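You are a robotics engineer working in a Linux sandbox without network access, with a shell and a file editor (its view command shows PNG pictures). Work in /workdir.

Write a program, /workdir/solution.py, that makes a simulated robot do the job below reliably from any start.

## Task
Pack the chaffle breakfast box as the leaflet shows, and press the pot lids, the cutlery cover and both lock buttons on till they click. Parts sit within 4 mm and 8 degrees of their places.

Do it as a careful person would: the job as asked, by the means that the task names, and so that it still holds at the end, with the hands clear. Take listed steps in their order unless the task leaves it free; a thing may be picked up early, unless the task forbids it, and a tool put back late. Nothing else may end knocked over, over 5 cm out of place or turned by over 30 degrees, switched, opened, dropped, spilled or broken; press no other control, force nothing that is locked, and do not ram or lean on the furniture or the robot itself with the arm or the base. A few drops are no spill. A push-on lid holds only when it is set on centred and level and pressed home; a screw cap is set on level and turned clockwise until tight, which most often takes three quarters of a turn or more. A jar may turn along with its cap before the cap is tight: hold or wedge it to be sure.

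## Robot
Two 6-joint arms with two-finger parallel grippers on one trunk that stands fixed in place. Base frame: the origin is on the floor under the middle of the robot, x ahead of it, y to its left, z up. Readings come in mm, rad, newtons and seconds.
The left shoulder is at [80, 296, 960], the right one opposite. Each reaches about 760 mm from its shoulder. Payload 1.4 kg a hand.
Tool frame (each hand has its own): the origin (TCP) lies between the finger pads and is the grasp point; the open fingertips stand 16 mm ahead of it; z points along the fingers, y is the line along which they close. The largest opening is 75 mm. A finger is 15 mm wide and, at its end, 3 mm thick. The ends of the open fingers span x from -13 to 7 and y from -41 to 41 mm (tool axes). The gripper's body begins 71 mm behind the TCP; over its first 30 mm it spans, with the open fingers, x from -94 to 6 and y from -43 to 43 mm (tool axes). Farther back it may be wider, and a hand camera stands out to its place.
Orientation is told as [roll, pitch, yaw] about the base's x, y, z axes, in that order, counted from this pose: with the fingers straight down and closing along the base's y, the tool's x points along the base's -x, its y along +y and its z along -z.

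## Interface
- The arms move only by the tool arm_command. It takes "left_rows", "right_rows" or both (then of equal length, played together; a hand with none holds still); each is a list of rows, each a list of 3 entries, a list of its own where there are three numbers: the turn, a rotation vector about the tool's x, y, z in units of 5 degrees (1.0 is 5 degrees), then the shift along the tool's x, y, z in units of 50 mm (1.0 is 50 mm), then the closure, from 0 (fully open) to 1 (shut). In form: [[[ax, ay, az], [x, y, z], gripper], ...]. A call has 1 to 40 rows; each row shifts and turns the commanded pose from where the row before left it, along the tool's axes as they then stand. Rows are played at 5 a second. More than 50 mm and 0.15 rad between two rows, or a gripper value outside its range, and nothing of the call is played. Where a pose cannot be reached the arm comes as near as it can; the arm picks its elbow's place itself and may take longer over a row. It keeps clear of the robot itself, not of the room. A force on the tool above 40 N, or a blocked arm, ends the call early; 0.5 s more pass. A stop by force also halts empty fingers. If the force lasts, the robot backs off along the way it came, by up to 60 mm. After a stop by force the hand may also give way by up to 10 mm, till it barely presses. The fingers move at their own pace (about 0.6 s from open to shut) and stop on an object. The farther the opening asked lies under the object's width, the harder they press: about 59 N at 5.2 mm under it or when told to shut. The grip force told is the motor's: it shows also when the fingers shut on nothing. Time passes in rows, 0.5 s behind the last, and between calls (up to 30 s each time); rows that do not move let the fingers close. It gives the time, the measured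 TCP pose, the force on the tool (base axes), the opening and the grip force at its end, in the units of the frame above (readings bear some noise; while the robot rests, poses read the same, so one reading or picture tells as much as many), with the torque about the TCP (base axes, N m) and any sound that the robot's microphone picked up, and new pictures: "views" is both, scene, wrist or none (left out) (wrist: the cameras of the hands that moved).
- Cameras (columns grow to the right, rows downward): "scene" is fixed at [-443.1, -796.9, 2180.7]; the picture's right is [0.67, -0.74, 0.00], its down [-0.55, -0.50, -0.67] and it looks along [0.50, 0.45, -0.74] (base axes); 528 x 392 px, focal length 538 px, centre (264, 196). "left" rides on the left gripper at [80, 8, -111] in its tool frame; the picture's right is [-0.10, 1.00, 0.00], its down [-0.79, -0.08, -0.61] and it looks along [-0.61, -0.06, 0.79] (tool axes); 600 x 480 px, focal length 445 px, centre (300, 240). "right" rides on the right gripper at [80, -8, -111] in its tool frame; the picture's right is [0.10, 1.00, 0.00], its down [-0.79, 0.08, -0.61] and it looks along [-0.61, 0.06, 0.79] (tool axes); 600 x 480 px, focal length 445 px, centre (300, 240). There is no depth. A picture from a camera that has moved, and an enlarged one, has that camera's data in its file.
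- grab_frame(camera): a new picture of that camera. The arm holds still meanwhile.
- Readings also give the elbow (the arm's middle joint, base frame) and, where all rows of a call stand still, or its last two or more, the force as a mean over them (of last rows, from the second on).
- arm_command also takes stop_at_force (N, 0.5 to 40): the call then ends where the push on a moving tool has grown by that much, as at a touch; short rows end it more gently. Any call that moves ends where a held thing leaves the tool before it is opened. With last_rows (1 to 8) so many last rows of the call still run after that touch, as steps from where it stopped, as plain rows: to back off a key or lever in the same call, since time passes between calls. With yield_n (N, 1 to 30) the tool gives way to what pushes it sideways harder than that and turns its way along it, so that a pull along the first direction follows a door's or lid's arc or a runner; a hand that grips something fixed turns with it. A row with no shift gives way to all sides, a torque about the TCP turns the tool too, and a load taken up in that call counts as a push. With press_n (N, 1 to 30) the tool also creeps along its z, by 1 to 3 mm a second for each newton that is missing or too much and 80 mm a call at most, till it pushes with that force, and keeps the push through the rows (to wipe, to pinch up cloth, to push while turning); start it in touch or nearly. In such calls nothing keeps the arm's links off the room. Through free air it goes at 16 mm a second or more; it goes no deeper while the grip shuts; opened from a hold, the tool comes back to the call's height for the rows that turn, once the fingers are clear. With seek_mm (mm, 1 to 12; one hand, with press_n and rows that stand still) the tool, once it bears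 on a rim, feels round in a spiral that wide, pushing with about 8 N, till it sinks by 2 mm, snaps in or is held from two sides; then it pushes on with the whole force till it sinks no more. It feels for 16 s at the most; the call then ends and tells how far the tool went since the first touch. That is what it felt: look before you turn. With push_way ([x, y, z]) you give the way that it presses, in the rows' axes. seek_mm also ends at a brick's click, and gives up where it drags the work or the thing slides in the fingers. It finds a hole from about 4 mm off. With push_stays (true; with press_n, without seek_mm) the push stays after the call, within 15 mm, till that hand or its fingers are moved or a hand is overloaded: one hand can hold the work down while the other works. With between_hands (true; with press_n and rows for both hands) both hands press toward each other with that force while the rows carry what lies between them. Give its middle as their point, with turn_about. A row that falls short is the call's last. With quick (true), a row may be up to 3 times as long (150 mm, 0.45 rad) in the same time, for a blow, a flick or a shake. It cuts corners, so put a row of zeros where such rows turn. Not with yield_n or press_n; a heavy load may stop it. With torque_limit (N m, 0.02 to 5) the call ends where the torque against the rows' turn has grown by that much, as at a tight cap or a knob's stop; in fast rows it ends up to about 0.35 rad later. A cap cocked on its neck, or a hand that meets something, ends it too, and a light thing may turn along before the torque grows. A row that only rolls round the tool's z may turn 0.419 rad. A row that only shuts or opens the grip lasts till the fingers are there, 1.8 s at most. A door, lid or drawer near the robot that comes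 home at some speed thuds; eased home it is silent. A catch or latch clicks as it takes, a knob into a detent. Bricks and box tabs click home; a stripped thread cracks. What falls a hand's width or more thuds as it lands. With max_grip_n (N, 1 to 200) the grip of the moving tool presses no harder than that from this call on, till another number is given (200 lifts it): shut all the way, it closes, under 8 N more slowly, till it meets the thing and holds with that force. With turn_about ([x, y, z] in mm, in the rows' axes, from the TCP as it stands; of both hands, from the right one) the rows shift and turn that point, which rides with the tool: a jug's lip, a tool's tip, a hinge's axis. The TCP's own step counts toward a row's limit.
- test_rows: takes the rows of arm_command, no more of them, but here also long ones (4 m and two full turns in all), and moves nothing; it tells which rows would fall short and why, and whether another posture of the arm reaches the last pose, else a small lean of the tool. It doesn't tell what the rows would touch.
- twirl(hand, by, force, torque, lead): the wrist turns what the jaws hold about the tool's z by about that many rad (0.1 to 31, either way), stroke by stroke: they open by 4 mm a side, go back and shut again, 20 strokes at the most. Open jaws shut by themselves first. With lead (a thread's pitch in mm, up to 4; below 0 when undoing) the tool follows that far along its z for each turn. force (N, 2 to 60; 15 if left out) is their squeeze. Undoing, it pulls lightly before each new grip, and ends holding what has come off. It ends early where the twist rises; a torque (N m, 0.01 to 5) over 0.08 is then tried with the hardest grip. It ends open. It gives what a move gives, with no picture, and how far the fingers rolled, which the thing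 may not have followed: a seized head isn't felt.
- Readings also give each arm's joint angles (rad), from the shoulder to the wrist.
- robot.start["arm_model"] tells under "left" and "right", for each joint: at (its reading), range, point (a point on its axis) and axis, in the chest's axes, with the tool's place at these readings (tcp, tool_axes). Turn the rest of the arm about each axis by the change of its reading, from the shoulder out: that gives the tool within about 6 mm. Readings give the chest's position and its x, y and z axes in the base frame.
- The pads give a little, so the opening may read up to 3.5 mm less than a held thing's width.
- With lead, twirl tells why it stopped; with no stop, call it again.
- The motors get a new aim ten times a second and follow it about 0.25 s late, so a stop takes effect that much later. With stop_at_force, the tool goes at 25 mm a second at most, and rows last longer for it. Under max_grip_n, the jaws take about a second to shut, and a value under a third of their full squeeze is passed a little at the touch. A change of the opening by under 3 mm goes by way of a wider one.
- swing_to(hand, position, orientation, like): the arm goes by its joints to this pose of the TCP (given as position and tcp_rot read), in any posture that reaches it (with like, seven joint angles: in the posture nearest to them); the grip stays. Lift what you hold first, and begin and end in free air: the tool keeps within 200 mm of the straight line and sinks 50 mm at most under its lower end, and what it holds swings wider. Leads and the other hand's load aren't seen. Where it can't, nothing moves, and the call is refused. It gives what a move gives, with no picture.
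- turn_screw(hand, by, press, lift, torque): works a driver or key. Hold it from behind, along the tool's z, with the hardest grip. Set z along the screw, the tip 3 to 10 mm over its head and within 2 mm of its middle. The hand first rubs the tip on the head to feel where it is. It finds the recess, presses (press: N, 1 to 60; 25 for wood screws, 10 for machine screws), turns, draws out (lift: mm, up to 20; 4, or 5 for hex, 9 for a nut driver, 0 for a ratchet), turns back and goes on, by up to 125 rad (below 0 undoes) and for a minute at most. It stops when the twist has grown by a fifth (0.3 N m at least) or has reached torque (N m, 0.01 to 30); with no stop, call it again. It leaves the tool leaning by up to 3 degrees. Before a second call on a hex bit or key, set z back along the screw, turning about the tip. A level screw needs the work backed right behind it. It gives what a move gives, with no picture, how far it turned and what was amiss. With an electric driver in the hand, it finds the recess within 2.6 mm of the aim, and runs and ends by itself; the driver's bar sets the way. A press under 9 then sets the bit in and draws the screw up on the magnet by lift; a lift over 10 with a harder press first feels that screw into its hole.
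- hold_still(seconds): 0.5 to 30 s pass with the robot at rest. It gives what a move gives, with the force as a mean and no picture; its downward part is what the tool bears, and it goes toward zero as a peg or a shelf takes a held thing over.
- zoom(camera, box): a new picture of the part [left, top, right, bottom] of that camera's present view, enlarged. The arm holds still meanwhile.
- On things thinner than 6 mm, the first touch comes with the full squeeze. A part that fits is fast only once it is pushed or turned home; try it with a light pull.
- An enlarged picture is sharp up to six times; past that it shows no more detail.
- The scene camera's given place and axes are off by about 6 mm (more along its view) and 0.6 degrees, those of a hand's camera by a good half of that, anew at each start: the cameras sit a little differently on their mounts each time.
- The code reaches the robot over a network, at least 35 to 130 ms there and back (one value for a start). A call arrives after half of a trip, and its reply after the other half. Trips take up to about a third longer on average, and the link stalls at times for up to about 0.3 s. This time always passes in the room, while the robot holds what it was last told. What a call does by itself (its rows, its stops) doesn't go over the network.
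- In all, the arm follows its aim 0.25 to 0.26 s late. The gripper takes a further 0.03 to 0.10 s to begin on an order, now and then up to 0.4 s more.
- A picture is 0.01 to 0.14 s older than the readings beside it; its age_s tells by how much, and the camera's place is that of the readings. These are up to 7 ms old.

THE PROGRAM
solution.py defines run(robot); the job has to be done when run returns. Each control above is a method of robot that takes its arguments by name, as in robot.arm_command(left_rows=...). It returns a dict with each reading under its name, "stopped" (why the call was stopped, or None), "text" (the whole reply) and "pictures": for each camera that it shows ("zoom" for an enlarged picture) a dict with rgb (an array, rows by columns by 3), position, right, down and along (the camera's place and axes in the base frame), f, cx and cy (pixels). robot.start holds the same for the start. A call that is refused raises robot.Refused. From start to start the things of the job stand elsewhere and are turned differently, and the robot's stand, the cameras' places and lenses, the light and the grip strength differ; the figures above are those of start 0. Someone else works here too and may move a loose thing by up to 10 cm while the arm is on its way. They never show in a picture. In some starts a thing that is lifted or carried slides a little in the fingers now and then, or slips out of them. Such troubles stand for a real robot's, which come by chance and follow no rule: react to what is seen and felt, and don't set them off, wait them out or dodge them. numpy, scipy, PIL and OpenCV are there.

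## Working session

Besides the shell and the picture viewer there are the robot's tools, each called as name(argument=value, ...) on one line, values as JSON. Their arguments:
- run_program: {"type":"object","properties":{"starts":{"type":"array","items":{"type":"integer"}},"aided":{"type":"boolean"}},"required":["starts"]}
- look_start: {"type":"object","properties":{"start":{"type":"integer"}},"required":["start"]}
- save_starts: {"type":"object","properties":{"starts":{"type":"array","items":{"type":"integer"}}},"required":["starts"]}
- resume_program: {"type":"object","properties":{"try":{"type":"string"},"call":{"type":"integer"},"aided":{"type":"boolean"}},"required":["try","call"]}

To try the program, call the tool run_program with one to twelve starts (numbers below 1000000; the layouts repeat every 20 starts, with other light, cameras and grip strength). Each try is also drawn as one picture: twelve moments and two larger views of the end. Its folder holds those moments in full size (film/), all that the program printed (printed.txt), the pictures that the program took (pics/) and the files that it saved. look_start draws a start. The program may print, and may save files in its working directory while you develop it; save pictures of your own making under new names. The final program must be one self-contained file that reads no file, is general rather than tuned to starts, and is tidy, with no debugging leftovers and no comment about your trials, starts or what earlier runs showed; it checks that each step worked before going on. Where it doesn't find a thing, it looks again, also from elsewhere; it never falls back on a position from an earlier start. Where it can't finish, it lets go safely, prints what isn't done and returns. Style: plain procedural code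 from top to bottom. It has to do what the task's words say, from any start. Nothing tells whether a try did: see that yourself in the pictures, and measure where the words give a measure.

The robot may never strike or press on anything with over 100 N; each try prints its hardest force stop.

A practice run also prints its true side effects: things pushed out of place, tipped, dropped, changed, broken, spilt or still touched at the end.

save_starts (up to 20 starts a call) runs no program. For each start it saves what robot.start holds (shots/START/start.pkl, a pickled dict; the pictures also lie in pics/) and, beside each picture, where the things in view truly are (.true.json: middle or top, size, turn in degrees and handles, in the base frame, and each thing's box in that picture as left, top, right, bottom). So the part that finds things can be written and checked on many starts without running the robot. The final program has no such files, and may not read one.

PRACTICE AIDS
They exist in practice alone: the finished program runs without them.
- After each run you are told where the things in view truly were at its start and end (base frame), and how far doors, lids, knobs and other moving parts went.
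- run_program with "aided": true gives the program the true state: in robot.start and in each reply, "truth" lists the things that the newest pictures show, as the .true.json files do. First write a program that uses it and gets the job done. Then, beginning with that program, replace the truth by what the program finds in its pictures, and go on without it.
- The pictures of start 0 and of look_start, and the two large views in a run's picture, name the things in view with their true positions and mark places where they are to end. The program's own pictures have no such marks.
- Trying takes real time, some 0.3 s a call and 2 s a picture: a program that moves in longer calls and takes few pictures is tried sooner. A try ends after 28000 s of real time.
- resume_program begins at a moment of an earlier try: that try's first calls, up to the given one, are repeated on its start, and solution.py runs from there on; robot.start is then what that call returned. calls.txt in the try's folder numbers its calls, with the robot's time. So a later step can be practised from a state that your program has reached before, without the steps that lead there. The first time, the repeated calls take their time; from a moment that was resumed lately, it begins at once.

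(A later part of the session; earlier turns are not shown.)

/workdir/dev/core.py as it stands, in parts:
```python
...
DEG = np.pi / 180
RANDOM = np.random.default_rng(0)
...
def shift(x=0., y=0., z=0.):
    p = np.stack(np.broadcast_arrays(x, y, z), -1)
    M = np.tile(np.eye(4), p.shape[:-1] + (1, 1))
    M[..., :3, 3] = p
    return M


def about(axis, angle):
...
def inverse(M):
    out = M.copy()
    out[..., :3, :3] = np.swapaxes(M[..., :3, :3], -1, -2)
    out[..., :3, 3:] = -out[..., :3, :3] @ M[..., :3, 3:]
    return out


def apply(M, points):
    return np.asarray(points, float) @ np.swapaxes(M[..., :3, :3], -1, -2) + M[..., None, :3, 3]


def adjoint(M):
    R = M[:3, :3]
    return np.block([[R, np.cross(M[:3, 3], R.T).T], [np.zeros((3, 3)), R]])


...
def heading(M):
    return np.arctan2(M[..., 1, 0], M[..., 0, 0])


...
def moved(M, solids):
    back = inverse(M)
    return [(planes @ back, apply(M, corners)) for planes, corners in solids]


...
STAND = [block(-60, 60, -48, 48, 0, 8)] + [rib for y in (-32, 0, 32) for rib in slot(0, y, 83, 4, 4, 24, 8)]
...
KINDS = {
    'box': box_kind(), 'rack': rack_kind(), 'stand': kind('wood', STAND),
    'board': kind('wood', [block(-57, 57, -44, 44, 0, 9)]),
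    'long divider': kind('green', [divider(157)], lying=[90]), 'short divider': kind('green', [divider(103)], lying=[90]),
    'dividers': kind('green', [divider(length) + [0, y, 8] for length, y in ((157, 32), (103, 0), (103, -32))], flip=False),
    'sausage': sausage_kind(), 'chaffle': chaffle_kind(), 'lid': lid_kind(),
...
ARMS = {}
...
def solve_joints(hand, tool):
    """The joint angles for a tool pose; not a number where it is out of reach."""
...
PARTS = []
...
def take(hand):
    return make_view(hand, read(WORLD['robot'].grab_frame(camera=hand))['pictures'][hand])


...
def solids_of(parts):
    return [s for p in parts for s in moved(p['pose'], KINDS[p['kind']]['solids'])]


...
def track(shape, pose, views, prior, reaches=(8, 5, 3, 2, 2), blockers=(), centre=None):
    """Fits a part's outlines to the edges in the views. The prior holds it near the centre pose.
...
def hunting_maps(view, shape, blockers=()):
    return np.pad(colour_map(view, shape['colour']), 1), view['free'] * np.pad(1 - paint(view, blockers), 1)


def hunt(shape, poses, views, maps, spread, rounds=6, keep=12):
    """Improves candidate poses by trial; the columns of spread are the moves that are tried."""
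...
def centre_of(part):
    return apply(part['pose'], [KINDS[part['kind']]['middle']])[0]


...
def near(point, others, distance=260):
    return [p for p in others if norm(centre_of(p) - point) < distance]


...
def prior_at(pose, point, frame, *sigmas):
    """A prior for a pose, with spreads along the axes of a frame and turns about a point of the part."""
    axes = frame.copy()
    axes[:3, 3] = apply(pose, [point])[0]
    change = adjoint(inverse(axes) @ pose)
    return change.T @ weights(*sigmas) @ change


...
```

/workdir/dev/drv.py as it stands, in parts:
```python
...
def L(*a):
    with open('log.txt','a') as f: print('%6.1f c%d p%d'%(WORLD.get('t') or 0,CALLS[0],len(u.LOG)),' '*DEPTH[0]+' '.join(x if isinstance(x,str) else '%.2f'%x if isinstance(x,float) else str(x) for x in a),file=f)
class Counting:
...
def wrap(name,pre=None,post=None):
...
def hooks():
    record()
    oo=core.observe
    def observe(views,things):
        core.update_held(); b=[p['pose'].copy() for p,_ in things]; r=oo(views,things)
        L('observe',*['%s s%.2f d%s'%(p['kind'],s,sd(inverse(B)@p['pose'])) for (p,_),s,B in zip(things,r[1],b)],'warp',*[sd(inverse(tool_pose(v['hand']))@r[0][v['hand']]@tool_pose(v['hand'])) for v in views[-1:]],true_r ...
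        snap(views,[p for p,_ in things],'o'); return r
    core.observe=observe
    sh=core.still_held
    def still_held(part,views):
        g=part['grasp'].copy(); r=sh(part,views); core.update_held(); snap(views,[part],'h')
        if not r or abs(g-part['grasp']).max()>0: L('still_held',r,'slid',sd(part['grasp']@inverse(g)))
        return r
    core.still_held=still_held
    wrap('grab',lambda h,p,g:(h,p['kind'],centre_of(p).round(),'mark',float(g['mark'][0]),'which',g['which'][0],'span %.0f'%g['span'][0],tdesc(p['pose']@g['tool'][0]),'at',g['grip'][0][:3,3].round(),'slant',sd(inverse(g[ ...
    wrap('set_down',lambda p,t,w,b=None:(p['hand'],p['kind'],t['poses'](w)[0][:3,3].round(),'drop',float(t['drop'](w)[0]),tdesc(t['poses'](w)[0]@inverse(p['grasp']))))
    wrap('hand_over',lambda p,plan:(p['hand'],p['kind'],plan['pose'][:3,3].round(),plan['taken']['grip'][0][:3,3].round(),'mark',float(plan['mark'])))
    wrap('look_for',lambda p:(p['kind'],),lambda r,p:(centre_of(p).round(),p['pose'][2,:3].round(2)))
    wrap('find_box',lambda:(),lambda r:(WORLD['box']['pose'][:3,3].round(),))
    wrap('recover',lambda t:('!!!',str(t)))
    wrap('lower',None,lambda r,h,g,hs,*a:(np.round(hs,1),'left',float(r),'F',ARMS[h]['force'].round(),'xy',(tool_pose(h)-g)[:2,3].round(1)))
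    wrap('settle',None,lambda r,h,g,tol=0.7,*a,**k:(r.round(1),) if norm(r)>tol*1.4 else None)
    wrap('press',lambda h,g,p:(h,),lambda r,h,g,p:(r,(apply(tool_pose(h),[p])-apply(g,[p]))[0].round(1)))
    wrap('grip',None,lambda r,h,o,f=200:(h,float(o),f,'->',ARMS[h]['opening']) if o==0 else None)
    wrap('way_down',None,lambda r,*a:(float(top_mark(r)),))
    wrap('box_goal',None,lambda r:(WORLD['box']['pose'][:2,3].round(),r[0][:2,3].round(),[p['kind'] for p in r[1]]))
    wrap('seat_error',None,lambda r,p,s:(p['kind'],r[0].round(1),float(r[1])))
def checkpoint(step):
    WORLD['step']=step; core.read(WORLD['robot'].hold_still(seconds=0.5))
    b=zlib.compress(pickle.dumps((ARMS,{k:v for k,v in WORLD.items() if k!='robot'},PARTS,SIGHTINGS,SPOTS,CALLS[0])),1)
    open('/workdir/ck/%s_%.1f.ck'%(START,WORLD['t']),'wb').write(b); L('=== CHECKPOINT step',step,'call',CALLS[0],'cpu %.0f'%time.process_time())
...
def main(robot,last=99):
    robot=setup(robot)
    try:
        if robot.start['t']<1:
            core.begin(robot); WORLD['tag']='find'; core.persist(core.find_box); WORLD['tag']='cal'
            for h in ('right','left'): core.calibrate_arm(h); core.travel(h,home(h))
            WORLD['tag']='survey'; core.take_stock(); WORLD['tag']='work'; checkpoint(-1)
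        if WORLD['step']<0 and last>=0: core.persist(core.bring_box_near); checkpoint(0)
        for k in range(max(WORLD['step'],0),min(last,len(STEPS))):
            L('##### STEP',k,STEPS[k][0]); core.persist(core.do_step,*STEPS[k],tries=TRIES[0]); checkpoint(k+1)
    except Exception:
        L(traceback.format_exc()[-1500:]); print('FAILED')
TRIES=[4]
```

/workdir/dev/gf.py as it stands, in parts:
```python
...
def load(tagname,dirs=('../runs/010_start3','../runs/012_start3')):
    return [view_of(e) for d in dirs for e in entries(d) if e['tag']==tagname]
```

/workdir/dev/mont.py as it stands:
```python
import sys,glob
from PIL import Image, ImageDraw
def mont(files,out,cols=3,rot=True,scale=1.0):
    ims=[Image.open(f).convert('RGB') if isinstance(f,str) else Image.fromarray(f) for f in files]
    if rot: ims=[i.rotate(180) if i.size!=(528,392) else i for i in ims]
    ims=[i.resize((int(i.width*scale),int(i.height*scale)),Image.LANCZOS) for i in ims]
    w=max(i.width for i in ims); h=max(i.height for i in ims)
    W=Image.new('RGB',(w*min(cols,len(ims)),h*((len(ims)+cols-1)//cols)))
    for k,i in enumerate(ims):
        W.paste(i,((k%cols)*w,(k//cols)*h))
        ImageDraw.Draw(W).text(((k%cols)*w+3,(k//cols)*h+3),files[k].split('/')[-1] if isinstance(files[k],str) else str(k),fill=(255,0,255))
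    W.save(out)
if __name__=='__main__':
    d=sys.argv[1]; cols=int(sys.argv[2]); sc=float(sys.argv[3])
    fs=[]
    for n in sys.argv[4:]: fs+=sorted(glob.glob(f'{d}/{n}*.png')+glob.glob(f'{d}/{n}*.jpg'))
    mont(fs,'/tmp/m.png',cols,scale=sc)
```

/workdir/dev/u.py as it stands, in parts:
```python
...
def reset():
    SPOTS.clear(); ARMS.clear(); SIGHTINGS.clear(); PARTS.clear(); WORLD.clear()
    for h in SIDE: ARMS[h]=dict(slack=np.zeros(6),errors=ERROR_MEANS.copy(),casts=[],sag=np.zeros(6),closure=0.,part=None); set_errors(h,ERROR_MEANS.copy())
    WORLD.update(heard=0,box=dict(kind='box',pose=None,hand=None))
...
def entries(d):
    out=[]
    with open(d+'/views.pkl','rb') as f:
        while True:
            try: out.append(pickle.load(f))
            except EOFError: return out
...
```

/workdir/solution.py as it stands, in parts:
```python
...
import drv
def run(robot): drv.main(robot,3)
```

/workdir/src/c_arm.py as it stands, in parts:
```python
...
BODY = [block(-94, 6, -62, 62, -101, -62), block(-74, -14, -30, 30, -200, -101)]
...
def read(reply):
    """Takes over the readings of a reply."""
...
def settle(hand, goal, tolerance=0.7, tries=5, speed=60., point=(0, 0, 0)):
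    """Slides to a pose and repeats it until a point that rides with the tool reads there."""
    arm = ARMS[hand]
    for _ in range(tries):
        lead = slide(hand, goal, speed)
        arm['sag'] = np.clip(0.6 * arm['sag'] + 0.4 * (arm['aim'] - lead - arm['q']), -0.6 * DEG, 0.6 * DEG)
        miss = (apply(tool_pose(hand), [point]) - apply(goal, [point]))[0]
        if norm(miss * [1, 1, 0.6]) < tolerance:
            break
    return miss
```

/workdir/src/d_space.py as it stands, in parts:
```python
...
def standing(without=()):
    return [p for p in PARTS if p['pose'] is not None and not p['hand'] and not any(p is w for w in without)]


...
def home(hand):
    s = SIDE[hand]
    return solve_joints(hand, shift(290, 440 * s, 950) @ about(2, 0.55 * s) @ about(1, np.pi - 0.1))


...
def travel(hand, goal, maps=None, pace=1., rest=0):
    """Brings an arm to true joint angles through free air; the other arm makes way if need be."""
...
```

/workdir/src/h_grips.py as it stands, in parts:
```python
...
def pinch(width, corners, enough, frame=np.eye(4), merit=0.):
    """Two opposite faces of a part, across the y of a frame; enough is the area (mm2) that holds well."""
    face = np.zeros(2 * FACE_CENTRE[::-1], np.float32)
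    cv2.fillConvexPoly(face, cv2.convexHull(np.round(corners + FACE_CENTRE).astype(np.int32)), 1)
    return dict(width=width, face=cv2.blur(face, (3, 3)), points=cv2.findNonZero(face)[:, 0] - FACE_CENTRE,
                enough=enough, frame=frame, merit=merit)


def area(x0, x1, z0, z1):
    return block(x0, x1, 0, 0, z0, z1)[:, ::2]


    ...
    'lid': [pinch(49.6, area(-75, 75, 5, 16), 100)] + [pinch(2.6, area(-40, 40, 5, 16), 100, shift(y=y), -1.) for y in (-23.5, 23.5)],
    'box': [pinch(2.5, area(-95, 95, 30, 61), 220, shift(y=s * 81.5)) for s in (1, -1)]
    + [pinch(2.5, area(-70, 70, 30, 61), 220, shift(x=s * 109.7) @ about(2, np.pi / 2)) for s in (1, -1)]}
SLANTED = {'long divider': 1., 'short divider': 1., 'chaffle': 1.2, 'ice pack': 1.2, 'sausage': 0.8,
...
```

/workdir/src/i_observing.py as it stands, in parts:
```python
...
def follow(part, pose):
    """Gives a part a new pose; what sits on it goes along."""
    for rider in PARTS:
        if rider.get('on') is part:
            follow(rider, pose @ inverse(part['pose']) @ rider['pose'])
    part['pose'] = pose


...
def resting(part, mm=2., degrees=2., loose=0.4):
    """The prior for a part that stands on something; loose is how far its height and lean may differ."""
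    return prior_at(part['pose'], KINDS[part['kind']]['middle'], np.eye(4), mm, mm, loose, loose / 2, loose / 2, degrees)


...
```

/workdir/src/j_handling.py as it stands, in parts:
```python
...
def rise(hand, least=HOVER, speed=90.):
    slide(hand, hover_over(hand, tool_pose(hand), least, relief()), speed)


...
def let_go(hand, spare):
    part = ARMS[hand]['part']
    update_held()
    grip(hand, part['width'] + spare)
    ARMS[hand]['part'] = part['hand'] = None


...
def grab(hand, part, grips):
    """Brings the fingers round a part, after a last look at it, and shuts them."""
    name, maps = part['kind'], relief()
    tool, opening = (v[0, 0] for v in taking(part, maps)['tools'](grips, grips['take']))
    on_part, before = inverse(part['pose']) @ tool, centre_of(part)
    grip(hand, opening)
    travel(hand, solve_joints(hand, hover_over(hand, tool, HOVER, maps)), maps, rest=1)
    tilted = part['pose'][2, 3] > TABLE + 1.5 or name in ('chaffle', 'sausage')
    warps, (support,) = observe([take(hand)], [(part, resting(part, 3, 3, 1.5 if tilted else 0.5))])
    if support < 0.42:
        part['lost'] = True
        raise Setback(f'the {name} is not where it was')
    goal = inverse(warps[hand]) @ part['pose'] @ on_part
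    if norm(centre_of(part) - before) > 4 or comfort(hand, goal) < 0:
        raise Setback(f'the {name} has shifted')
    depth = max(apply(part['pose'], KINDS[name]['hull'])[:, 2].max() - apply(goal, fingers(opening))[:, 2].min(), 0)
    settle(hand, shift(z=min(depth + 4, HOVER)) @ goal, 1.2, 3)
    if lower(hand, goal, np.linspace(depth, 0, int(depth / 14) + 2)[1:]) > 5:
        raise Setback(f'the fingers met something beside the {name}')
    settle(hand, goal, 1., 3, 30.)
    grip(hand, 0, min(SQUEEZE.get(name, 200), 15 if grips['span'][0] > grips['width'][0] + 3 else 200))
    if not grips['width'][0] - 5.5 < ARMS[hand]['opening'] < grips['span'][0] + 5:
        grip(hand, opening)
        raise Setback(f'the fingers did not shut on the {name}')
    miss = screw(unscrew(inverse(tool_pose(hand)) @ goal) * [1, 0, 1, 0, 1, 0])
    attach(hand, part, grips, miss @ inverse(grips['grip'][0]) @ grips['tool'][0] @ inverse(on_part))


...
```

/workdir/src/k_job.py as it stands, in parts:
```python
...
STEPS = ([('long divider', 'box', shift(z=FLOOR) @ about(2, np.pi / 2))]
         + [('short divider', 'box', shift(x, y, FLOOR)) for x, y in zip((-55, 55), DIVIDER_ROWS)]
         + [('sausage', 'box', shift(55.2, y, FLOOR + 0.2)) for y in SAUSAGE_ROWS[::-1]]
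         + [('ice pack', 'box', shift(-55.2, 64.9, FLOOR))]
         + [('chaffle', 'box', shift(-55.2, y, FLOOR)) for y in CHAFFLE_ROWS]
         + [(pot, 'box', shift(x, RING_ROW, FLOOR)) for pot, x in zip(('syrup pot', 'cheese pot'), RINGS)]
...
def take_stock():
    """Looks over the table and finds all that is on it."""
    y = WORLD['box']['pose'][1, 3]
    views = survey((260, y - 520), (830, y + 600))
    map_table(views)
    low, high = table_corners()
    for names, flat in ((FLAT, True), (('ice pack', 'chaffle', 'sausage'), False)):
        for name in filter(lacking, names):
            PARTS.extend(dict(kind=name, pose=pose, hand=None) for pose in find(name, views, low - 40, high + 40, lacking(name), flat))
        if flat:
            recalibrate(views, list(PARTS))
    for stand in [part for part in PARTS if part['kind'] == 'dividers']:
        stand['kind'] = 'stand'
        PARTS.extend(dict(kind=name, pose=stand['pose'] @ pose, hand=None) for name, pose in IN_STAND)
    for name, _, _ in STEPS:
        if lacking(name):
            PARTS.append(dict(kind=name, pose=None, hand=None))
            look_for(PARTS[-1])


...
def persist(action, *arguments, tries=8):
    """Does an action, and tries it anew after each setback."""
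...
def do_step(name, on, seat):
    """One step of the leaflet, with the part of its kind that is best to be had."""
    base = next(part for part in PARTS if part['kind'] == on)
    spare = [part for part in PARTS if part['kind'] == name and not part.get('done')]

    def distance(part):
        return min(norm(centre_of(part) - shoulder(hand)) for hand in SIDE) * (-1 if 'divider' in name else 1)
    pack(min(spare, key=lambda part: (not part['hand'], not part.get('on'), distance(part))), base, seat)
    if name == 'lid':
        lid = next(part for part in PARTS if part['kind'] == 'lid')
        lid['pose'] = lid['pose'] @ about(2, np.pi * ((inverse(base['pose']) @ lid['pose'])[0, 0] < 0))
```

View /workdir/runs/016_start9/film.png

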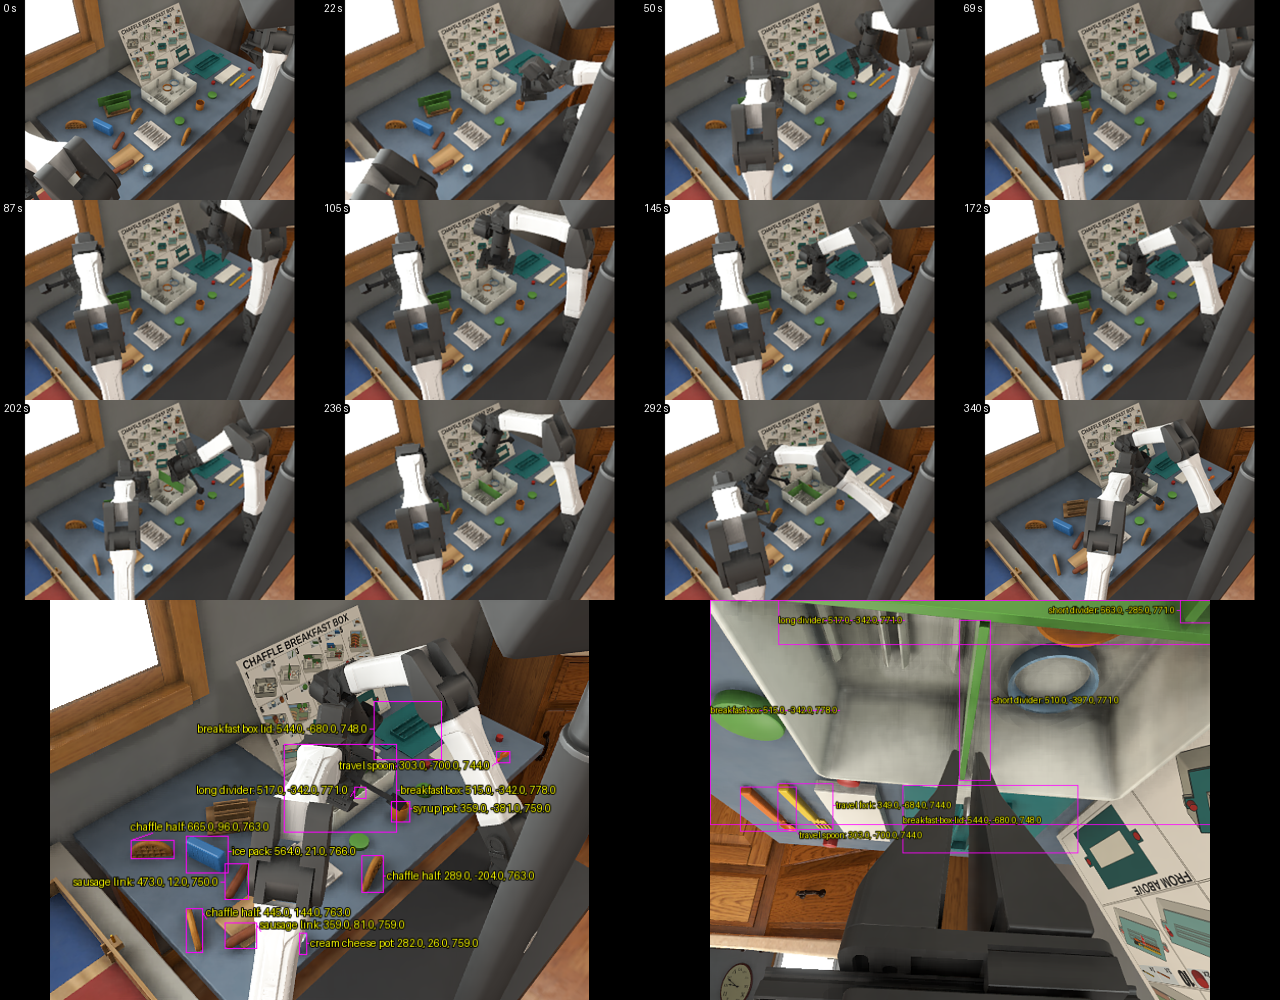

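```bash
cd /workdir && cat > /tmp/a.py <<'E'
import sys; sys.path.insert(0,'/workdir/dev')
from u import *
reset()
for p,r in (([560.6, -283.1, 795.2],[0.01, -0.636, 1.531]),([560.5, -282.2, 812.6],[0.012, -0.634, 1.531])):
    M=shift(*p); M[:3,:3]=Rotation.from_euler('xyz',r).as_matrix()
    print(solve_joints('right',ARMS['right']['skew']@M@about(1,np.pi)))
for d in ('015_start9','016_start9'):
  for i,e in enumerate(entries('runs/'+d)):
    if e['tag']=='work': print(d,i,e['hand'],round(e['t']),e['states']['right'][0])
E
python3 /tmp/a.py; python3 - <<'E'
import pickle,glob
f=sorted(glob.glob('/workdir/shots/*/start.pkl'))[0]
s=pickle.load(open(f,'rb'))
for j in s['arm_model']['right']['joints'] if 'joints' in s['arm_model']['right'] else s['arm_model']['right']: print(j)
E
```

```text
[-0.09  1.12  0.87  1.2   0.94 -1.64]
[-0.09  1.1   0.84  1.25  0.94 -1.64]
015_start9 35 right 137 [-0.03  0.52  1.76  0.85  1.53 -1.56]
015_start9 36 right 152 [-0.03  0.51  1.77  0.84  1.54 -1.56]
015_start9 37 right 165 [-0.02  0.52  1.78  0.83  1.56 -1.55]
015_start9 38 right 183 [ 0.14  1.08  0.84  0.64  0.98 -0.67]
015_start9 39 right 191 [ 0.14  1.09  0.83  0.64  0.98 -0.66]
015_start9 40 left 197 [-0.14  0.26  2.17 -0.08  1.45 -0.06]
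015_start9 41 right 197 [-0.14  0.26  2.17 -0.08  1.45 -0.06]
015_start9 42 left 210 [-0.13  0.33  2.23 -0.23  1.47 -0.05]
015_start9 43 right 210 [-0.13  0.33  2.23 -0.23  1.47 -0.05]
015_start9 44 right 222 [ 0.19  1.05  0.85  0.73  0.97 -0.78]
015_start9 45 left 226 [ 0.19  1.05  0.84  0.73  0.97 -0.78]
015_start9 46 left 228 [ 0.19  1.05  0.84  0.73  0.97 -0.78]
015_start9 47 left 230 [ 0.19  1.05  0.84  0.73  0.97 -0.78]
015_start9 48 right 232 [ 0.04  0.48  1.24  1.2   1.37 -1.26]
015_start9 49 right 234 [ 0.1   0.72  0.76  1.24  1.54 -1.41]
015_start9 50 right 239 [ 0.27  1.1   0.76  0.65  1.32 -0.14]
015_start9 51 right 253 [ 0.27  1.12  0.64  0.77  1.31 -0.14]
015_start9 52 left 259 [-0.09  1.09  0.64  1.46  0.95 -1.64]
015_start9 53 right 259 [-0.09  1.09  0.64  1.46  0.95 -1.64]
015_start9 54 left 272 [-0.09  1.11  0.61  1.48  0.94 -1.65]
015_start9 55 right 272 [-0.09  1.11  0.61  1.48  0.94 -1.65]
015_start9 56 left 287 [-0.09  1.1   0.63  1.47  0.94 -1.64]
015_start9 57 right 287 [-0.09  1.1   0.63  1.47  0.94 -1.64]
016_start9 0 right 136 [-0.02  0.52  1.77  0.83  1.54 -1.55]
016_start9 1 right 149 [-0.02  0.5   1.75  0.89  1.55 -1.56]
016_start9 2 right 162 [-0.03  0.5   1.76  0.87  1.55 -1.55]
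016_start9 3 right 179 [ 0.16  1.09  0.85  0.58  1.01 -0.6 ]
016_start9 4 right 192 [ 0.17  1.09  0.88  0.58  1.02 -0.59]
016_start9 5 left 197 [-0.13  0.31  2.13 -0.07  1.46 -0.06]
016_start9 6 right 197 [-0.13  0.31  2.13 -0.07  1.46 -0.06]
016_start9 7 left 213 [-0.14  0.37  2.2  -0.24  1.46 -0.06]
016_start9 8 right 213 [-0.14  0.37  2.2  -0.24  1.46 -0.06]
016_start9 9 right 224 [ 0.23  1.19  0.6   0.89  1.03 -0.77]
016_start9 10 left 228 [ 0.23  1.19  0.59  0.89  1.03 -0.77]
016_start9 11 left 230 [ 0.23  1.19  0.59  0.89  1.03 -0.77]
016_start9 12 left 232 [ 0.23  1.19  0.59  0.89  1.03 -0.77]
016_start9 13 right 235 [ 0.08  0.59  0.99  1.12  1.49 -1.12]
016_start9 14 right 236 [ 0.    0.46  1.37  1.12  1.32 -1.4 ]
016_start9 15 right 238 [-0.03  0.65  1.17  0.63  1.26 -1.61]
016_start9 16 right 246 [ 0.26  1.09  0.79  0.64  1.13 -0.54]
016_start9 17 right 254 [ 0.26  1.11  0.78  0.66  1.12 -0.53]
016_start9 18 left 259 [-0.11  1.12  0.63  1.48  0.87 -1.68]
016_start9 19 right 259 [-0.11  1.12  0.63  1.48  0.87 -1.68]
016_start9 20 left 275 [-0.11  1.11  0.79  1.33  0.86 -1.67]
016_start9 21 right 275 [-0.11  1.11  0.79  1.33  0.86 -1.67]
016_start9 22 right 285 [ 0.28  1.07  0.83  0.81  1.08 -0.74]
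016_start9 23 left 289 [ 0.28  1.07  0.83  0.81  1.08 -0.74]
016_start9 24 left 291 [ 0.28  1.07  0.83  0.81  1.08 -0.74]
016_start9 25 left 292 [ 0.28  1.07  0.83  0.81  1.08 -0.74]
016_start9 26 right 295 [ 0.07  0.44  1.41  1.05  1.42 -1.45]
016_start9 27 right 296 [ 0.17  0.58  1.12  1.21  1.52 -1.06]
016_start9 28 right 304 [ 0.32  1.06  0.85  0.78  1.23 -0.54]
016_start9 29 right 315 [ 0.32  1.06  0.86  0.78  1.23 -0.53]
016_start9 30 left 323 [-0.11  0.73  1.32  1.01  2.09  1.48]
016_start9 31 right 323 [-0.11  0.73  1.32  1.01  2.09  1.48]
016_start9 32 left 338 [-0.11  0.77  1.37  0.93  2.09  1.5 ]
016_start9 33 right 338 [-0.11  0.77  1.37  0.93  2.09  1.5 ]
at
range
point
axis
slides
tcp
tool_axes
```

```bash
cd /workdir && python3 - <<'E'
def sub(f,a,b,n=1):
    s=open(f).read(); assert s.count(a)>=1,(f,a); open(f,'w').write(s.replace(a,b) if n==0 else s.replace(a,b,n))
sub('src/h_grips.py',"""    'box': [pinch(2.5, area(-95, 95, 30, 61), 220, shift(y=s * 81.5)) for s in (1, -1)]
    + [pinch(2.5, area(-70, 70, 30, 61), 220, shift(x=s * 109.7) @ about(2, np.pi / 2)) for s in (1, -1)]}""",
"""    'box': [pinch(9.5, area(-4.7, 4.7, 25, 54), 130, shift(y=s * 78.1)) for s in (1, -1)]
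    + [pinch(2.5, area(30 * e, 95 * e, 30, 61), 220, shift(y=s * 81.5)) for s in (1, -1) for e in (1, -1)]}""")
sub('src/c_arm.py',"-0.6 * DEG, 0.6 * DEG)","-1.5 * DEG, 1.5 * DEG)")
sub('src/i_observing.py','''def still_held(''','''def with_riders(part):
    """The shape of a part together with all that sits on it."""
    shape = dict(KINDS[part['kind']])
    for rider in PARTS:
        if rider.get('on') is part:
            M, more = inverse(part['pose']) @ rider['pose'], with_riders(rider)
            shape['outlines'] = shape['outlines'] + [(apply(M, corners), colour) for corners, colour in more['outlines']]
            shape['solids'] = shape['solids'] + moved(M, more['solids'])
    return shape


def lowest(part):
    return lowest(part['on']) if part.get('on') else part


def find_again(part, views):
    """Finds a part that has been pushed a little, with what sits on it; tells whether it did."""
    shape, middle = with_riders(part), centre_of(part)
    others = solids_of([p for p in near(middle, standing(), 200) if lowest(p) is not part])
    x, y, yaw = (RANDOM.normal(size=(1200, 3)) * [20, 20, 0.35] * RANDOM.choice([0.3, 1], (1200, 1))).T
    poses = shift(middle[0] + x, middle[1] + y, middle[2]) @ about(2, yaw) @ shift(*-middle) @ part['pose']
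    spread = adjoint(inverse(part['pose']) @ shift(*middle))[:, [0, 1, 5]] * [4, 4, 0.07]
    hunted = hunt(shape, poses, views, [hunting_maps(view, shape, others) for view in views], spread, rounds=3)[0]
    fits = []
    for pose in [*hunted[:12:4], *poses[np.argsort(np.hypot(x, y) + 60 * abs(yaw))[:800:50]]]:
        prior = prior_at(pose, shape['middle'], np.eye(4), 12, 12, 0.5, 0.5, 0.5, 12)
        fits.append(track(shape, pose, views, prior, (24, 18, 12, 8, 5, 3, 2, 2), others))
        if fits[-1][2] > 0.7 and fits[-1][3] > 40:
            break
    pose, _, support, count, _ = max(fits, key=lambda fit: fit[2] * min(fit[3], 40))
    if support > 0.55 and count > 25:
        follow(part, pose)
    return support > 0.55 and count > 25


def still_held(''')
sub('src/j_handling.py',"""    warps, (support,) = observe([take(hand)], [(part, resting(part, 3, 3, 1.5 if tilted else 0.5))])
    if support < 0.42:
        part['lost'] = True
        raise""","""    views = [take(hand)]
    warps, (support,) = observe(views, [(part, resting(part, 3, 3, 1.5 if tilted else 0.5))])
    if support < 0.42:
        part['lost'] = not find_again(lowest(part), views)
        raise""")
sub('src/k_job.py',"dict(kind=name, pose=stand['pose'] @ pose, hand=None)","dict(kind=name, pose=stand['pose'] @ pose, hand=None, on=stand)")
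sub('src/k_job.py',"(not part['hand'], not part.get('on'), distance(part))","(not part['hand'], part.get('on') is not base, distance(part))")
sub('dev/drv.py',"""            L('##### STEP',k,STEPS[k][0]); core.persist(core.do_step,*STEPS[k],tries=TRIES[0]); checkpoint(k+1)
""","""            L('##### STEP',k,STEPS[k][0])
            try: core.persist(core.do_step,*STEPS[k],tries=TRIES[0])
            except Setback as e:
                L('GIVING UP STEP',k,str(e)); print('gave up',k)
                for p in PARTS:
                    if p['hand']:
                        h=p['hand']; core.rise(h,60); core.travel(h,home(h)); core.let_go(h,20); p.update(done=True,pose=shift(0,0,0))
                        break
                else:
                    [p for p in PARTS if p['kind']==STEPS[k][0] and not p.get('done')][0]['done']=True
                for p in PARTS:
                    p.pop('lost',0)
                    if p['pose'] is None: p['pose']=shift(0,0,0)
            checkpoint(k+1)
""")
sub('dev/drv.py',"    wrap('way_down'","""    wrap('find_again',None,lambda r,p,v:(p['kind'],r,centre_of(p).round(),float(heading(p['pose'])/DEG)))
    os_=core.send
    def send(hand,*a,**k):
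        q0=ARMS[hand]['q'].copy(); a0=ARMS[hand]['aim'].copy(); r=os_(hand,*a,**k)
        with open('sends.pkl','ab') as f: pickle.dump((hand,q0,a0,ARMS[hand]['aim'],ARMS[hand]['q'],ARMS[hand]['force'],sys._getframe(1).f_code.co_name,sys._getframe(2).f_code.co_name,ARMS[hand]['part'] and ARMS[hand]['part']['kind']),f)
        return r
    core.send=send
    wrap('way_down'""")
sub('dev/drv.py',"    wrap('grip',None,lambda r,h,o,f=200:(h,float(o),f,'->',ARMS[h]['opening']) if o==0 else None)\n","")
sub('dev/drv.py',"    wrap('recover',lambda t:('!!!',str(t)))","    wrap('recover',lambda t:('!!!',str(t),[a['opening'] for a in ARMS.values()]))")
E
python3 dev/build.py; sed -i 's/main(robot,3)/main(robot,99)/' solution.py; python3 dev/lay.py | head -0
```

```text
(no output)
```

run_program(starts=[3,9,0,2,7,17], aided=true)

```text
start 3: the program ran to its end; ended at 725 s after 523 calls; force stops 0; side effects: bb half1 is still touched; picture: runs/017_start3/film.png
truly, at the start (base frame, mm): breakfast box middle [556.0, -47.0, 778.0], turned -89.0 degrees; long divider middle [636.0, 182.0, 775.0], turned -103.0 degrees; short divider middle [605.0, 190.0, 775.0], turned -103.0 degrees; short divider middle [574.0, 197.0, 775.0], turned -103.0 degrees; ice pack middle [790.0, 367.0, 766.0], turned 100.0 degrees; chaffle half middle [499.0, 343.0, 763.0], turned 91.0 degrees; chaffle half middle [364.0, 101.0, 763.0], turned 10.0 degrees; chaffle half middle [403.0, 443.0, 763.0], turned -21.0 degrees; chaffle half middle [361.0, 357.0, 769.0], turned 173.0 degrees; sausage link middle [343.0, 296.0, 750.0], turned -7.0 degrees; sausage link middle [545.0, 420.0, 750.0], turned 101.0 degrees; syrup pot middle [362.0, -127.0, 759.0], turned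 49.0 degrees; cream cheese pot middle [370.0, 42.0, 759.0], turned 81.0 degrees; breakfast box lid middle [598.0, -350.0, 748.0], turned -90.0 degrees; travel fork middle [398.0, -430.0, 744.0], turned -94.0 degrees; travel spoon middle [331.0, -376.0, 744.0], turned -92.0 degrees
truly, at the end (base frame, mm): breakfast box middle [487.0, -99.0, 778.0], turned -88.0 degrees; long divider middle [487.0, -100.0, 771.0], turned -178.0 degrees; short divider middle [533.0, -44.0, 771.0], turned 93.0 degrees; short divider middle [586.0, 216.0, 775.0], turned -129.0 degrees; ice pack middle [785.0, 244.0, 766.0], turned 160.0 degrees; chaffle half middle [499.0, 343.0, 763.0], turned 91.0 degrees; chaffle half middle [482.0, -94.0, 921.0], turned 79.0 degrees; chaffle half middle [403.0, 443.0, 763.0], turned -21.0 degrees; chaffle half middle [511.0, -43.0, 767.0], turned 93.0 degrees; sausage link middle [427.0, -157.0, 754.0], turned -88.0 degrees; sausage link middle [462.0, -156.0, 754.0], turned -92.0 degrees; syrup pot middle [362.0, -127.0, 759.0], turned 49.0 degrees; cream cheese pot middle [370.0, 42.0, 759.0], turned 81.0 degrees; breakfast box lid middle [598.0, -350.0, 748.0], turned -90.0 degrees; travel fork middle [398.0, -430.0, 744.0], turned -94.0 degrees; travel spoon middle [331.0, -376.0, 744.0], turned -92.0 degrees
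setback: the long divider has slid in the fingers
setback: the long divider sits 3.4 mm and 0 degrees off
setback: the short divider is not where it was
setback: the short divider is not where it was
setback: the short divider is not where it was
setback: the short divider is not where it was
setback: the short divider is not where it was
setback: the short divider is not where it was
gave up 2
setback: the left arm stopped: stopped in row 1 (left hand): the held thing left the tool; the commanded pose is now the measured one
setback: the ice pack is not where it was
setback: the left arm stopped: stopped in row 9 (left hand): the held thing left the tool; the commanded pose is now the measured one
gave up 5
setback: the chaffle has slid in the fingers
setback: the right arm stopped: out of reach
setback: the right arm stopped: out of reach
setback: the right arm stopped: out of reach
gave up 7
FAILED

start 9: the program ran to its end; ended at 1782 s after 1280 calls; force stops 0; side effects: bb short1 on the floor; picture: runs/017_start9/film.png
truly, at the start (base frame, mm): breakfast box middle [521.0, -342.0, 778.0], turned -89.0 degrees; long divider middle [659.0, -118.0, 775.0], turned -113.0 degrees; short divider middle [630.0, -106.0, 775.0], turned -113.0 degrees; short divider middle [600.0, -93.0, 775.0], turned -113.0 degrees; ice pack middle [564.0, 21.0, 766.0], turned -165.0 degrees; chaffle half middle [289.0, -204.0, 763.0], turned 109.0 degrees; chaffle half middle [523.0, -132.0, 763.0], turned 106.0 degrees; chaffle half middle [665.0, 96.0, 763.0], turned 49.0 degrees; chaffle half middle [445.0, 144.0, 763.0], turned 156.0 degrees; sausage link middle [359.0, 81.0, 759.0], turned 80.0 degrees; sausage link middle [473.0, 12.0, 750.0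], turned 114.0 degrees; syrup pot middle [359.0, -381.0, 759.0], turned -24.0 degrees; cream cheese pot middle [282.0, 26.0, 759.0], turned -179.0 degrees; breakfast box lid middle [544.0, -680.0, 748.0], turned -92.0 degrees; travel fork middle [349.0, -684.0, 744.0], turned -88.0 degrees; travel spoon middle [303.0, -700.0, 744.0], turned -90.0 degrees
truly, at the end (base frame, mm): breakfast box middle [510.0, -342.0, 778.0], turned -90.0 degrees; long divider middle [511.0, -342.0, 771.0], turned -180.0 degrees; short divider middle [426.0, -533.0, 741.0], turned 18.0 degrees; ice pack middle [519.0, 103.0, 766.0], turned -105.0 degrees; chaffle half middle [535.0, -287.0, 767.0], turned 90.0 degrees; chaffle half middle [479.0, -287.0, 767.0], turned 90.0 degrees; chaffle half middle [452.0, -286.0, 767.0], turned -90.0 degrees; chaffle half middle [509.0, -286.0, 767.0], turned 90.0 degrees; sausage link middle [483.0, -396.0, 754.0], turned 90.0 degrees; syrup pot middle [563.0, -384.0, 771.0], turned -25.0 degrees; cream cheese pot middle [549.0, -424.0, 763.0], turned -74.0 degrees; breakfast box lid middle [544.0, -680.0, 748.0], turned -92.0 degrees; travel fork middle [349.0, -684.0, 744.0], turned -88.0 degrees; travel spoon middle [303.0, -700.0, 744.0], turned -90.0 degrees; pot lid middle [563.0, -384.0, 789.0], turned -42.0 degrees; pot lid middle [368.0, -490.0, 745.0], turned 109.0 degrees
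setback: the short divider is not where it was
setback: the short divider is not to be seen
setback: the fingers met something beside the short divider
gave up 1
setback: the short divider is not where it was
setback: the short divider has slid in the fingers
setback: the short divider has slid in the fingers
gave up 2
setback: the ice pack has shifted
setback: the ice pack has shifted
setback: no grip serves for the ice pack
gave up 5
setback: the chaffle has shifted
setback: the chaffle has slid in the fingers
setback: the syrup pot is not where it was
setback: the pot lid is not in its seat
setback: the fingers met something beside the pot lid
setback: the fingers met something beside the pot lid
gave up 12
setback: the fingers met something beside the pot lid
setback: the fingers met something beside the pot lid
setback: the fingers met something beside the pot lid
gave up 13
setback: the fingers met something beside the lid
setback: the fingers met something beside the lid
setback: the fingers met something beside the lid
gave up 14
setback: the fingers met something beside the button
setback: the button has shifted
setback: the fingers met something beside the button
gave up 15
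setback: the fingers met something beside the button
setback: the fingers met something beside the button
setback: the fingers met something beside the button
gave up 16
setback: the fingers met something beside the fork
setback: the fingers met something beside the fork
setback: the fingers met something beside the fork
gave up 17
setback: the fingers met something beside the spoon
setback: the fingers met something beside the spoon
setback: the fingers met something beside the spoon
gave up 18
setback: the fingers met something beside the cover
setback: the fingers met something beside the cover
setback: the fingers met something beside the cover
gave up 19

start 0: the program ran to its end; ended at 2716 s after 2104 calls; force stops 0; side effects: bb half2 on the floor; bb lid on the floor; bb spoon on the floor; bb lock0 on the floor; picture: runs/017_start0/film.png
truly, at the start (base frame, mm): breakfast box middle [571.0, 8.0, 778.0], turned -94.0 degrees; long divider middle [729.0, 254.0, 775.0], turned -118.0 degrees; short divider middle [701.0, 269.0, 775.0], turned -118.0 degrees; short divider middle [673.0, 285.0, 775.0], turned -118.0 degrees; ice pack middle [613.0, 460.0, 766.0], turned -78.0 degrees; chaffle half middle [434.0, 163.0, 768.0], turned 118.0 degrees; chaffle half middle [551.0, 385.0, 763.0], turned -179.0 degrees; chaffle half middle [555.0, 273.0, 746.0], turned -71.0 degrees; chaffle half middle [333.0, 328.0, 763.0], turned 76.0 degrees; sausage link middle [375.0, 517.0, 750.0], turned -45.0 degrees; sausage link middle [688.0, 450.0, 750.0], turned 55.0 degrees; cream cheese pot middle [437.0, 53.0, 759.0], turned 82.0 degrees; breakfast box lid middle [595.0, -306.0, 748.0], turned -89.0 degrees; travel fork middle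 [400.0, -338.0, 744.0], turned -94.0 degrees; travel spoon middle [340.0, -366.0, 744.0], turned -82.0 degrees; pot lid middle [345.0, 89.0, 745.0], turned 102.0 degrees
truly, at the end (base frame, mm): breakfast box middle [305.0, -38.0, 778.0], turned -130.0 degrees; long divider middle [626.0, 77.0, 741.0], turned -159.0 degrees; short divider middle [267.0, -76.0, 771.0], turned 51.0 degrees; short divider middle [376.0, -27.0, 771.0], turned 50.0 degrees; ice pack middle [391.0, -36.0, 779.0], turned 47.0 degrees; chaffle half middle [340.0, 6.0, 767.0], turned 50.0 degrees; chaffle half middle [318.0, 24.0, 767.0], turned 50.0 degrees; chaffle half middle [362.0, -12.0, 767.0], turned 50.0 degrees; sausage link middle [223.0, -42.0, 754.0], turned 48.0 degrees; sausage link middle [249.0, -63.0, 754.0], turned -130.0 degrees; travel fork middle [535.0, -324.0, 744.0], turned -84.0 degrees; pot lid middle [280.0, -117.0, 784.0], turned 45.0 degrees; pot lid middle [316.0, -84.0, 781.0], turned 5.0 degrees; cutlery cover middle [454.0, -343.0, 746.0], turned -82.0 degrees; lock button middle [408.0, -393.0, 747.0], turned 162.0 degrees; sausage board middle [425.0, 418.0, 744.0], turned -97.0 degrees
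setback: the left arm stopped: stopped in row 9 (left hand): the held thing left the tool; the commanded pose is now the measured one
setback: the long divider is not in the left hand
setback: no hand can get hold of the long divider
gave up 0
setback: the short divider is not where it was
setback: the short divider is not where it was
setback: the ice pack sits 3.7 mm and 2 degrees off
setback: the fingers did not shut on the ice pack
setback: the fingers did not shut on the ice pack
gave up 5
setback: the left arm stopped: out of reach
setback: the chaffle sits 4.3 mm and 1 degrees off
setback: no free way for the left arm
setback: no free way for the left arm
setback: no free way for the left arm
gave up 9
setback: the pot lid sits 3.5 mm and 1 degrees off
setback: the pot lid sits 4.2 mm and 2 degrees off
setback: the pot lid is not in its seat
setback: the pot lid is not to be seen
setback: the pot lid is not to be seen
gave up 13
setback: the box is not where it was
setback: the box is not to be seen
setback: the box is not where it was
gave up 14
setback: the box is not where it was
setback: the box is not to be seen
setback: the box is not where it was
gave up 15
setback: the box is not where it was
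setback: the box is not to be seen
setback: the box is not where it was
gave up 16
setback: no grip serves for the fork
setback: no grip serves for the fork
setback: no grip serves for the fork
gave up 17
setback: the spoon is not where it was
setback: no grip serves for the spoon
setback: there is no way to set the spoon down
gave up 18
setback: the cover has shifted
setback: no grip serves for the cover
setback: no grip serves for the cover
gave up 19

start 2: the program ran to its end; ended at 3513 s after 3036 calls; force stops 0; side effects: bb short1 on the floor; bb half1 on the floor; bb half2 on the floor; bb pot1 on the floor; bb lid on the floor; bb lock0 on the floor; picture: runs/017_start2/film.png
truly, at the start (base frame, mm): breakfast box middle [563.0, -110.0, 778.0], turned -90.0 degrees; long divider middle [745.0, 158.0, 775.0], turned -79.0 degrees; short divider middle [713.0, 152.0, 775.0], turned -79.0 degrees; short divider middle [682.0, 146.0, 775.0], turned -79.0 degrees; ice pack middle [675.0, 291.0, 766.0], turned 119.0 degrees; chaffle half middle [401.0, 253.0, 769.0], turned -141.0 degrees; chaffle half middle [328.0, 308.0, 763.0], turned 79.0 degrees; chaffle half middle [332.0, 146.0, 763.0], turned 100.0 degrees; chaffle half middle [753.0, 307.0, 763.0], turned 61.0 degrees; sausage link middle [485.0, 367.0, 759.0], turned 43.0 degrees; sausage link middle [506.0, 239.0, 750.0], turned 178.0 degrees; syrup pot middle [431.0, 16.0, 759.0], turned -121.0 degrees; cream cheese pot middle [387.0, -48.0, 759.0], turned -85.0 degrees; breakfast box lid middle [598.0, -400.0, 748.0], turned -90.0 degrees; travel fork middle [370.0, -448.0, 744.0], turned -118.0 degrees; travel spoon middle [383.0, -189.0, 744.0], turned 9.0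 degrees
truly, at the end (base frame, mm): breakfast box middle [760.0, 384.0, 806.0], turned 127.0 degrees; long divider middle [725.0, 145.0, 775.0], turned 15.0 degrees; short divider middle [749.0, 320.0, 789.0], turned 127.0 degrees; ice pack middle [741.0, 305.0, 784.0], turned -53.0 degrees; chaffle half middle [356.0, 357.0, 750.0], turned 134.0 degrees; chaffle half middle [796.0, 274.0, 746.0], turned 42.0 degrees; sausage link middle [775.0, 471.0, 793.0], turned 127.0 degrees; sausage link middle [749.0, 451.0, 784.0], turned -53.0 degrees; travel fork middle [361.0, -469.0, 744.0], turned -102.0 degrees; travel spoon middle [422.0, -234.0, 744.0], turned -39.0 degrees; pot lid middle [510.0, -220.0, 745.0], turned -54.0 degrees; pot lid middle [365.0, -299.0, 745.0], turned -161.0 degrees; cutlery cover middle [445.0, -428.0, 746.0], turned -96.0 degrees; toast rack middle [432.0, 273.0, 751.0], turned -108.0 degrees; sausage board middle [529.0, 397.0, 744.0], turned -149.0 degrees; leaflet middle [795.0, -240.0, 873.0], turned -90.0 degrees
setback: the spoon is not where it was
setback: the long divider is not in the left hand
setback: the long divider is not where it was
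setback: no hand can get hold of the long divider
gave up 0
setback: the short divider is not where it was
setback: the short divider is not where it was
setback: the short divider is not where it was
setback: no hand can get hold of the short divider
gave up 2
setback: the sausage is not in the right hand
setback: the ice pack sits 3.9 mm and 1 degrees off
setback: the fingers did not shut on the ice pack
setback: the fingers did not shut on the ice pack
gave up 5
setback: the chaffle is not where it was
setback: the fingers met something beside the chaffle
setback: the chaffle has shifted
gave up 6
setback: the fingers met something beside the chaffle
setback: the fingers met something beside the chaffle
setback: the fingers met something beside the chaffle
gave up 7
setback: the fingers met something beside the chaffle
setback: the fingers met something beside the chaffle
setback: the fingers met something beside the chaffle
gave up 8
setback: the chaffle is not where it was
setback: the chaffle is not to be seen
setback: the chaffle is not where it was
gave up 9
setback: the syrup pot is not where it was
setback: the syrup pot is not where it was
setback: the syrup pot is not to be seen
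gave up 10
setback: the box is not where it was
setback: the box is not to be seen
setback: the box is not where it was
gave up 11
setback: no grip serves for the pot lid
setback: no grip serves for the pot lid
setback: no grip serves for the pot lid
gave up 12
setback: no grip serves for the pot lid
setback: no grip serves for the pot lid
setback: no grip serves for the pot lid
gave up 13
setback: the box is not where it was
setback: the box is not to be seen
setback: the box is not where it was
gave up 14
setback: the box is not where it was
setback: the box is not to be seen
setback: the box is not where it was
gave up 15
setback: the box is not where it was
setback: the box is not to be seen
setback: the box is not where it was
gave up 16
setback: no grip serves for the fork
setback: no grip serves for the fork
setback: no grip serves for the fork
gave up 17
setback: no grip serves for the spoon
setback: no grip serves for the spoon
setback: no grip serves for the spoon
gave up 18
setback: no grip serves for the cover
setback: no grip serves for the cover
setback: no grip serves for the cover
gave up 19

start 7: the program ran to its end; ended at 1781 s after 1376 calls; force stops 0; side effects: bb box on the floor; bb potlid0 on the floor; bb pot1 on the floor; bb potlid1 on the floor; bb fork on the floor; bb cover on the floor; picture: runs/017_start7/film.png
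truly, at the start (base frame, mm): breakfast box middle [564.0, -3.0, 778.0], turned -88.0 degrees; long divider middle [631.0, 238.0, 775.0], turned -65.0 degrees; short divider middle [602.0, 225.0, 775.0], turned -65.0 degrees; short divider middle [573.0, 211.0, 775.0], turned -65.0 degrees; ice pack middle [716.0, 284.0, 766.0], turned 117.0 degrees; chaffle half middle [333.0, 170.0, 763.0], turned -95.0 degrees; chaffle half middle [346.0, 308.0, 763.0], turned -109.0 degrees; chaffle half middle [466.0, 391.0, 772.0], turned 110.0 degrees; chaffle half middle [529.0, 431.0, 763.0], turned -82.0 degrees; sausage link middle [692.0, 484.0, 750.0], turned -10.0 degrees; syrup pot middle [407.0, 12.0, 759.0], turned -124.0 degrees; cream cheese pot middle [462.0, -184.0, 759.0], turned -87.0 degrees; breakfast box lid middle [598.0, -300.0, 748.0], turned -90.0 degrees; travel fork middle [389.0, -342.0, 744.0], turned -90.0 degrees; travel spoon middle [326.0, -350.0, 744.0], turned -93.0 degrees; pot lid middle [353.0, -212.0, 745.0], turned -69.0 degrees
truly, at the end (base frame, mm): breakfast box middle [174.0, -477.0, 42.0], turned 45.0 degrees; travel fork middle [63.0, -707.0, 8.0], turned -62.0 degrees; leaflet middle [795.0, -140.0, 873.0], turned -90.0 degrees; toast rack middle [448.0, 240.0, 751.0], turned -90.0 degrees; divider stand middle [604.0, 225.0, 752.0], turned -64.0 degrees; sausage board middle [422.0, 430.0, 744.0], turned -89.0 degrees
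setback: the right arm stopped: out of reach
setback: the right arm stopped: out of reach
setback: the right arm stopped: out of reach
gave up 4
setback: the fingers met something beside the ice pack
setback: the ice pack has slid in the fingers
setback: the chaffle has slid in the fingers
setback: the chaffle has slid in the fingers
setback: the right arm stopped: stopped in row 5 (right hand): the arm was blocked; the commanded pose is now the measured one
setback: the right arm stopped: stopped in row 5 (right hand): the arm was blocked; the commanded pose is now the measured one
setback: the right arm stopped: stopped in row 5 (right hand): the arm was blocked; the commanded pose is now the measured one
gave up 12
setback: the right arm stopped: stopped in row 4 (right hand): the arm was blocked; the commanded pose is now the measured one
setback: the right arm stopped: stopped in row 4 (right hand): the arm was blocked; the commanded pose is now the measured one
setback: the right arm stopped: stopped in row 4 (right hand): the arm was blocked; the commanded pose is now the measured one
gave up 13
setback: the right arm stopped: stopped in row 6 (right hand): the arm was blocked; the commanded pose is now the measured one
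setback: the box is not where it was
setback: the box is not to be seen
gave up 15
setback: the box is not where it was
setback: the box is not to be seen
setback: the box is not where it was
gave up 16
setback: the fork is not where it was
setback: the fork is not to be seen
setback: the fork is not to be seen
gave up 17
setback: the spoon is not where it was
setback: the spoon is not to be seen
setback: the spoon is not to be seen
gave up 18
setback: the cover is not where it was
setback: no hand can get hold of the cover
setback: no hand can get hold of the cover
gave up 19

start 17: the program ran to its end; ended at 2044 s after 1700 calls; force stops 0; side effects: bb short1 on the floor; bb lid on the floor; bb spoon on the floor; bb lock1 on the floor; picture: runs/017_start17/film.png
truly, at the start (base frame, mm): breakfast box middle [532.0, -162.0, 778.0], turned 89.0 degrees; long divider middle [614.0, 127.0, 775.0], turned -88.0 degrees; short divider middle [582.0, 126.0, 775.0], turned -88.0 degrees; short divider middle [550.0, 125.0, 775.0], turned -88.0 degrees; ice pack middle [514.0, 249.0, 766.0], turned -177.0 degrees; chaffle half middle [497.0, 118.0, 763.0], turned 104.0 degrees; chaffle half middle [630.0, 296.0, 763.0], turned -129.0 degrees; chaffle half middle [785.0, 160.0, 763.0], turned -132.0 degrees; chaffle half middle [651.0, 6.0, 763.0], turned -169.0 degrees; sausage link middle [518.0, 335.0, 750.0], turned -117.0 degrees; sausage link middle [417.0, 357.0, 750.0], turned -127.0 degrees; syrup pot middle [280.0, 231.0, 759.0], turned -40.0 degrees; cream cheese pot middle [390.0, -7.0, 759.0], turned -96.0 degrees; breakfast box lid middle [548.0, -450.0, 748.0], turned -90.0 degrees; travel fork middle [344.0, -500.0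, 744.0], turned -81.0 degrees; travel spoon middle [275.0, -473.0, 744.0], turned 83.0 degrees
truly, at the end (base frame, mm): 
setback: the short divider is not where it was
setback: the fingers met something beside the short divider
setback: the short divider is not where it was
gave up 1
setback: the short divider is not where it was
setback: the right arm cannot go straight there
setback: the chaffle has slid in the fingers
setback: the right arm stopped: out of reach
setback: the right arm stopped: out of reach
setback: the right arm stopped: out of reach
gave up 13
setback: the right arm stopped: out of reach
setback: the right arm stopped: out of reach
setback: the right arm stopped: out of reach
gave up 14
setback: the box is not where it was
setback: the box is not to be seen
setback: the box is not where it was
gave up 15
setback: the box is not where it was
setback: the box is not to be seen
setback: the box is not where it was
gave up 16
setback: the fork is not where it was
setback: no grip serves for the fork
setback: the fingers met something beside the fork
gave up 17
setback: the spoon is not where it was
setback: the spoon is not to be seen
setback: the spoon is not to be seen
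gave up 18
setback: no grip serves for the cover
setback: no grip serves for the cover
setback: no grip serves for the cover
gave up 19
```

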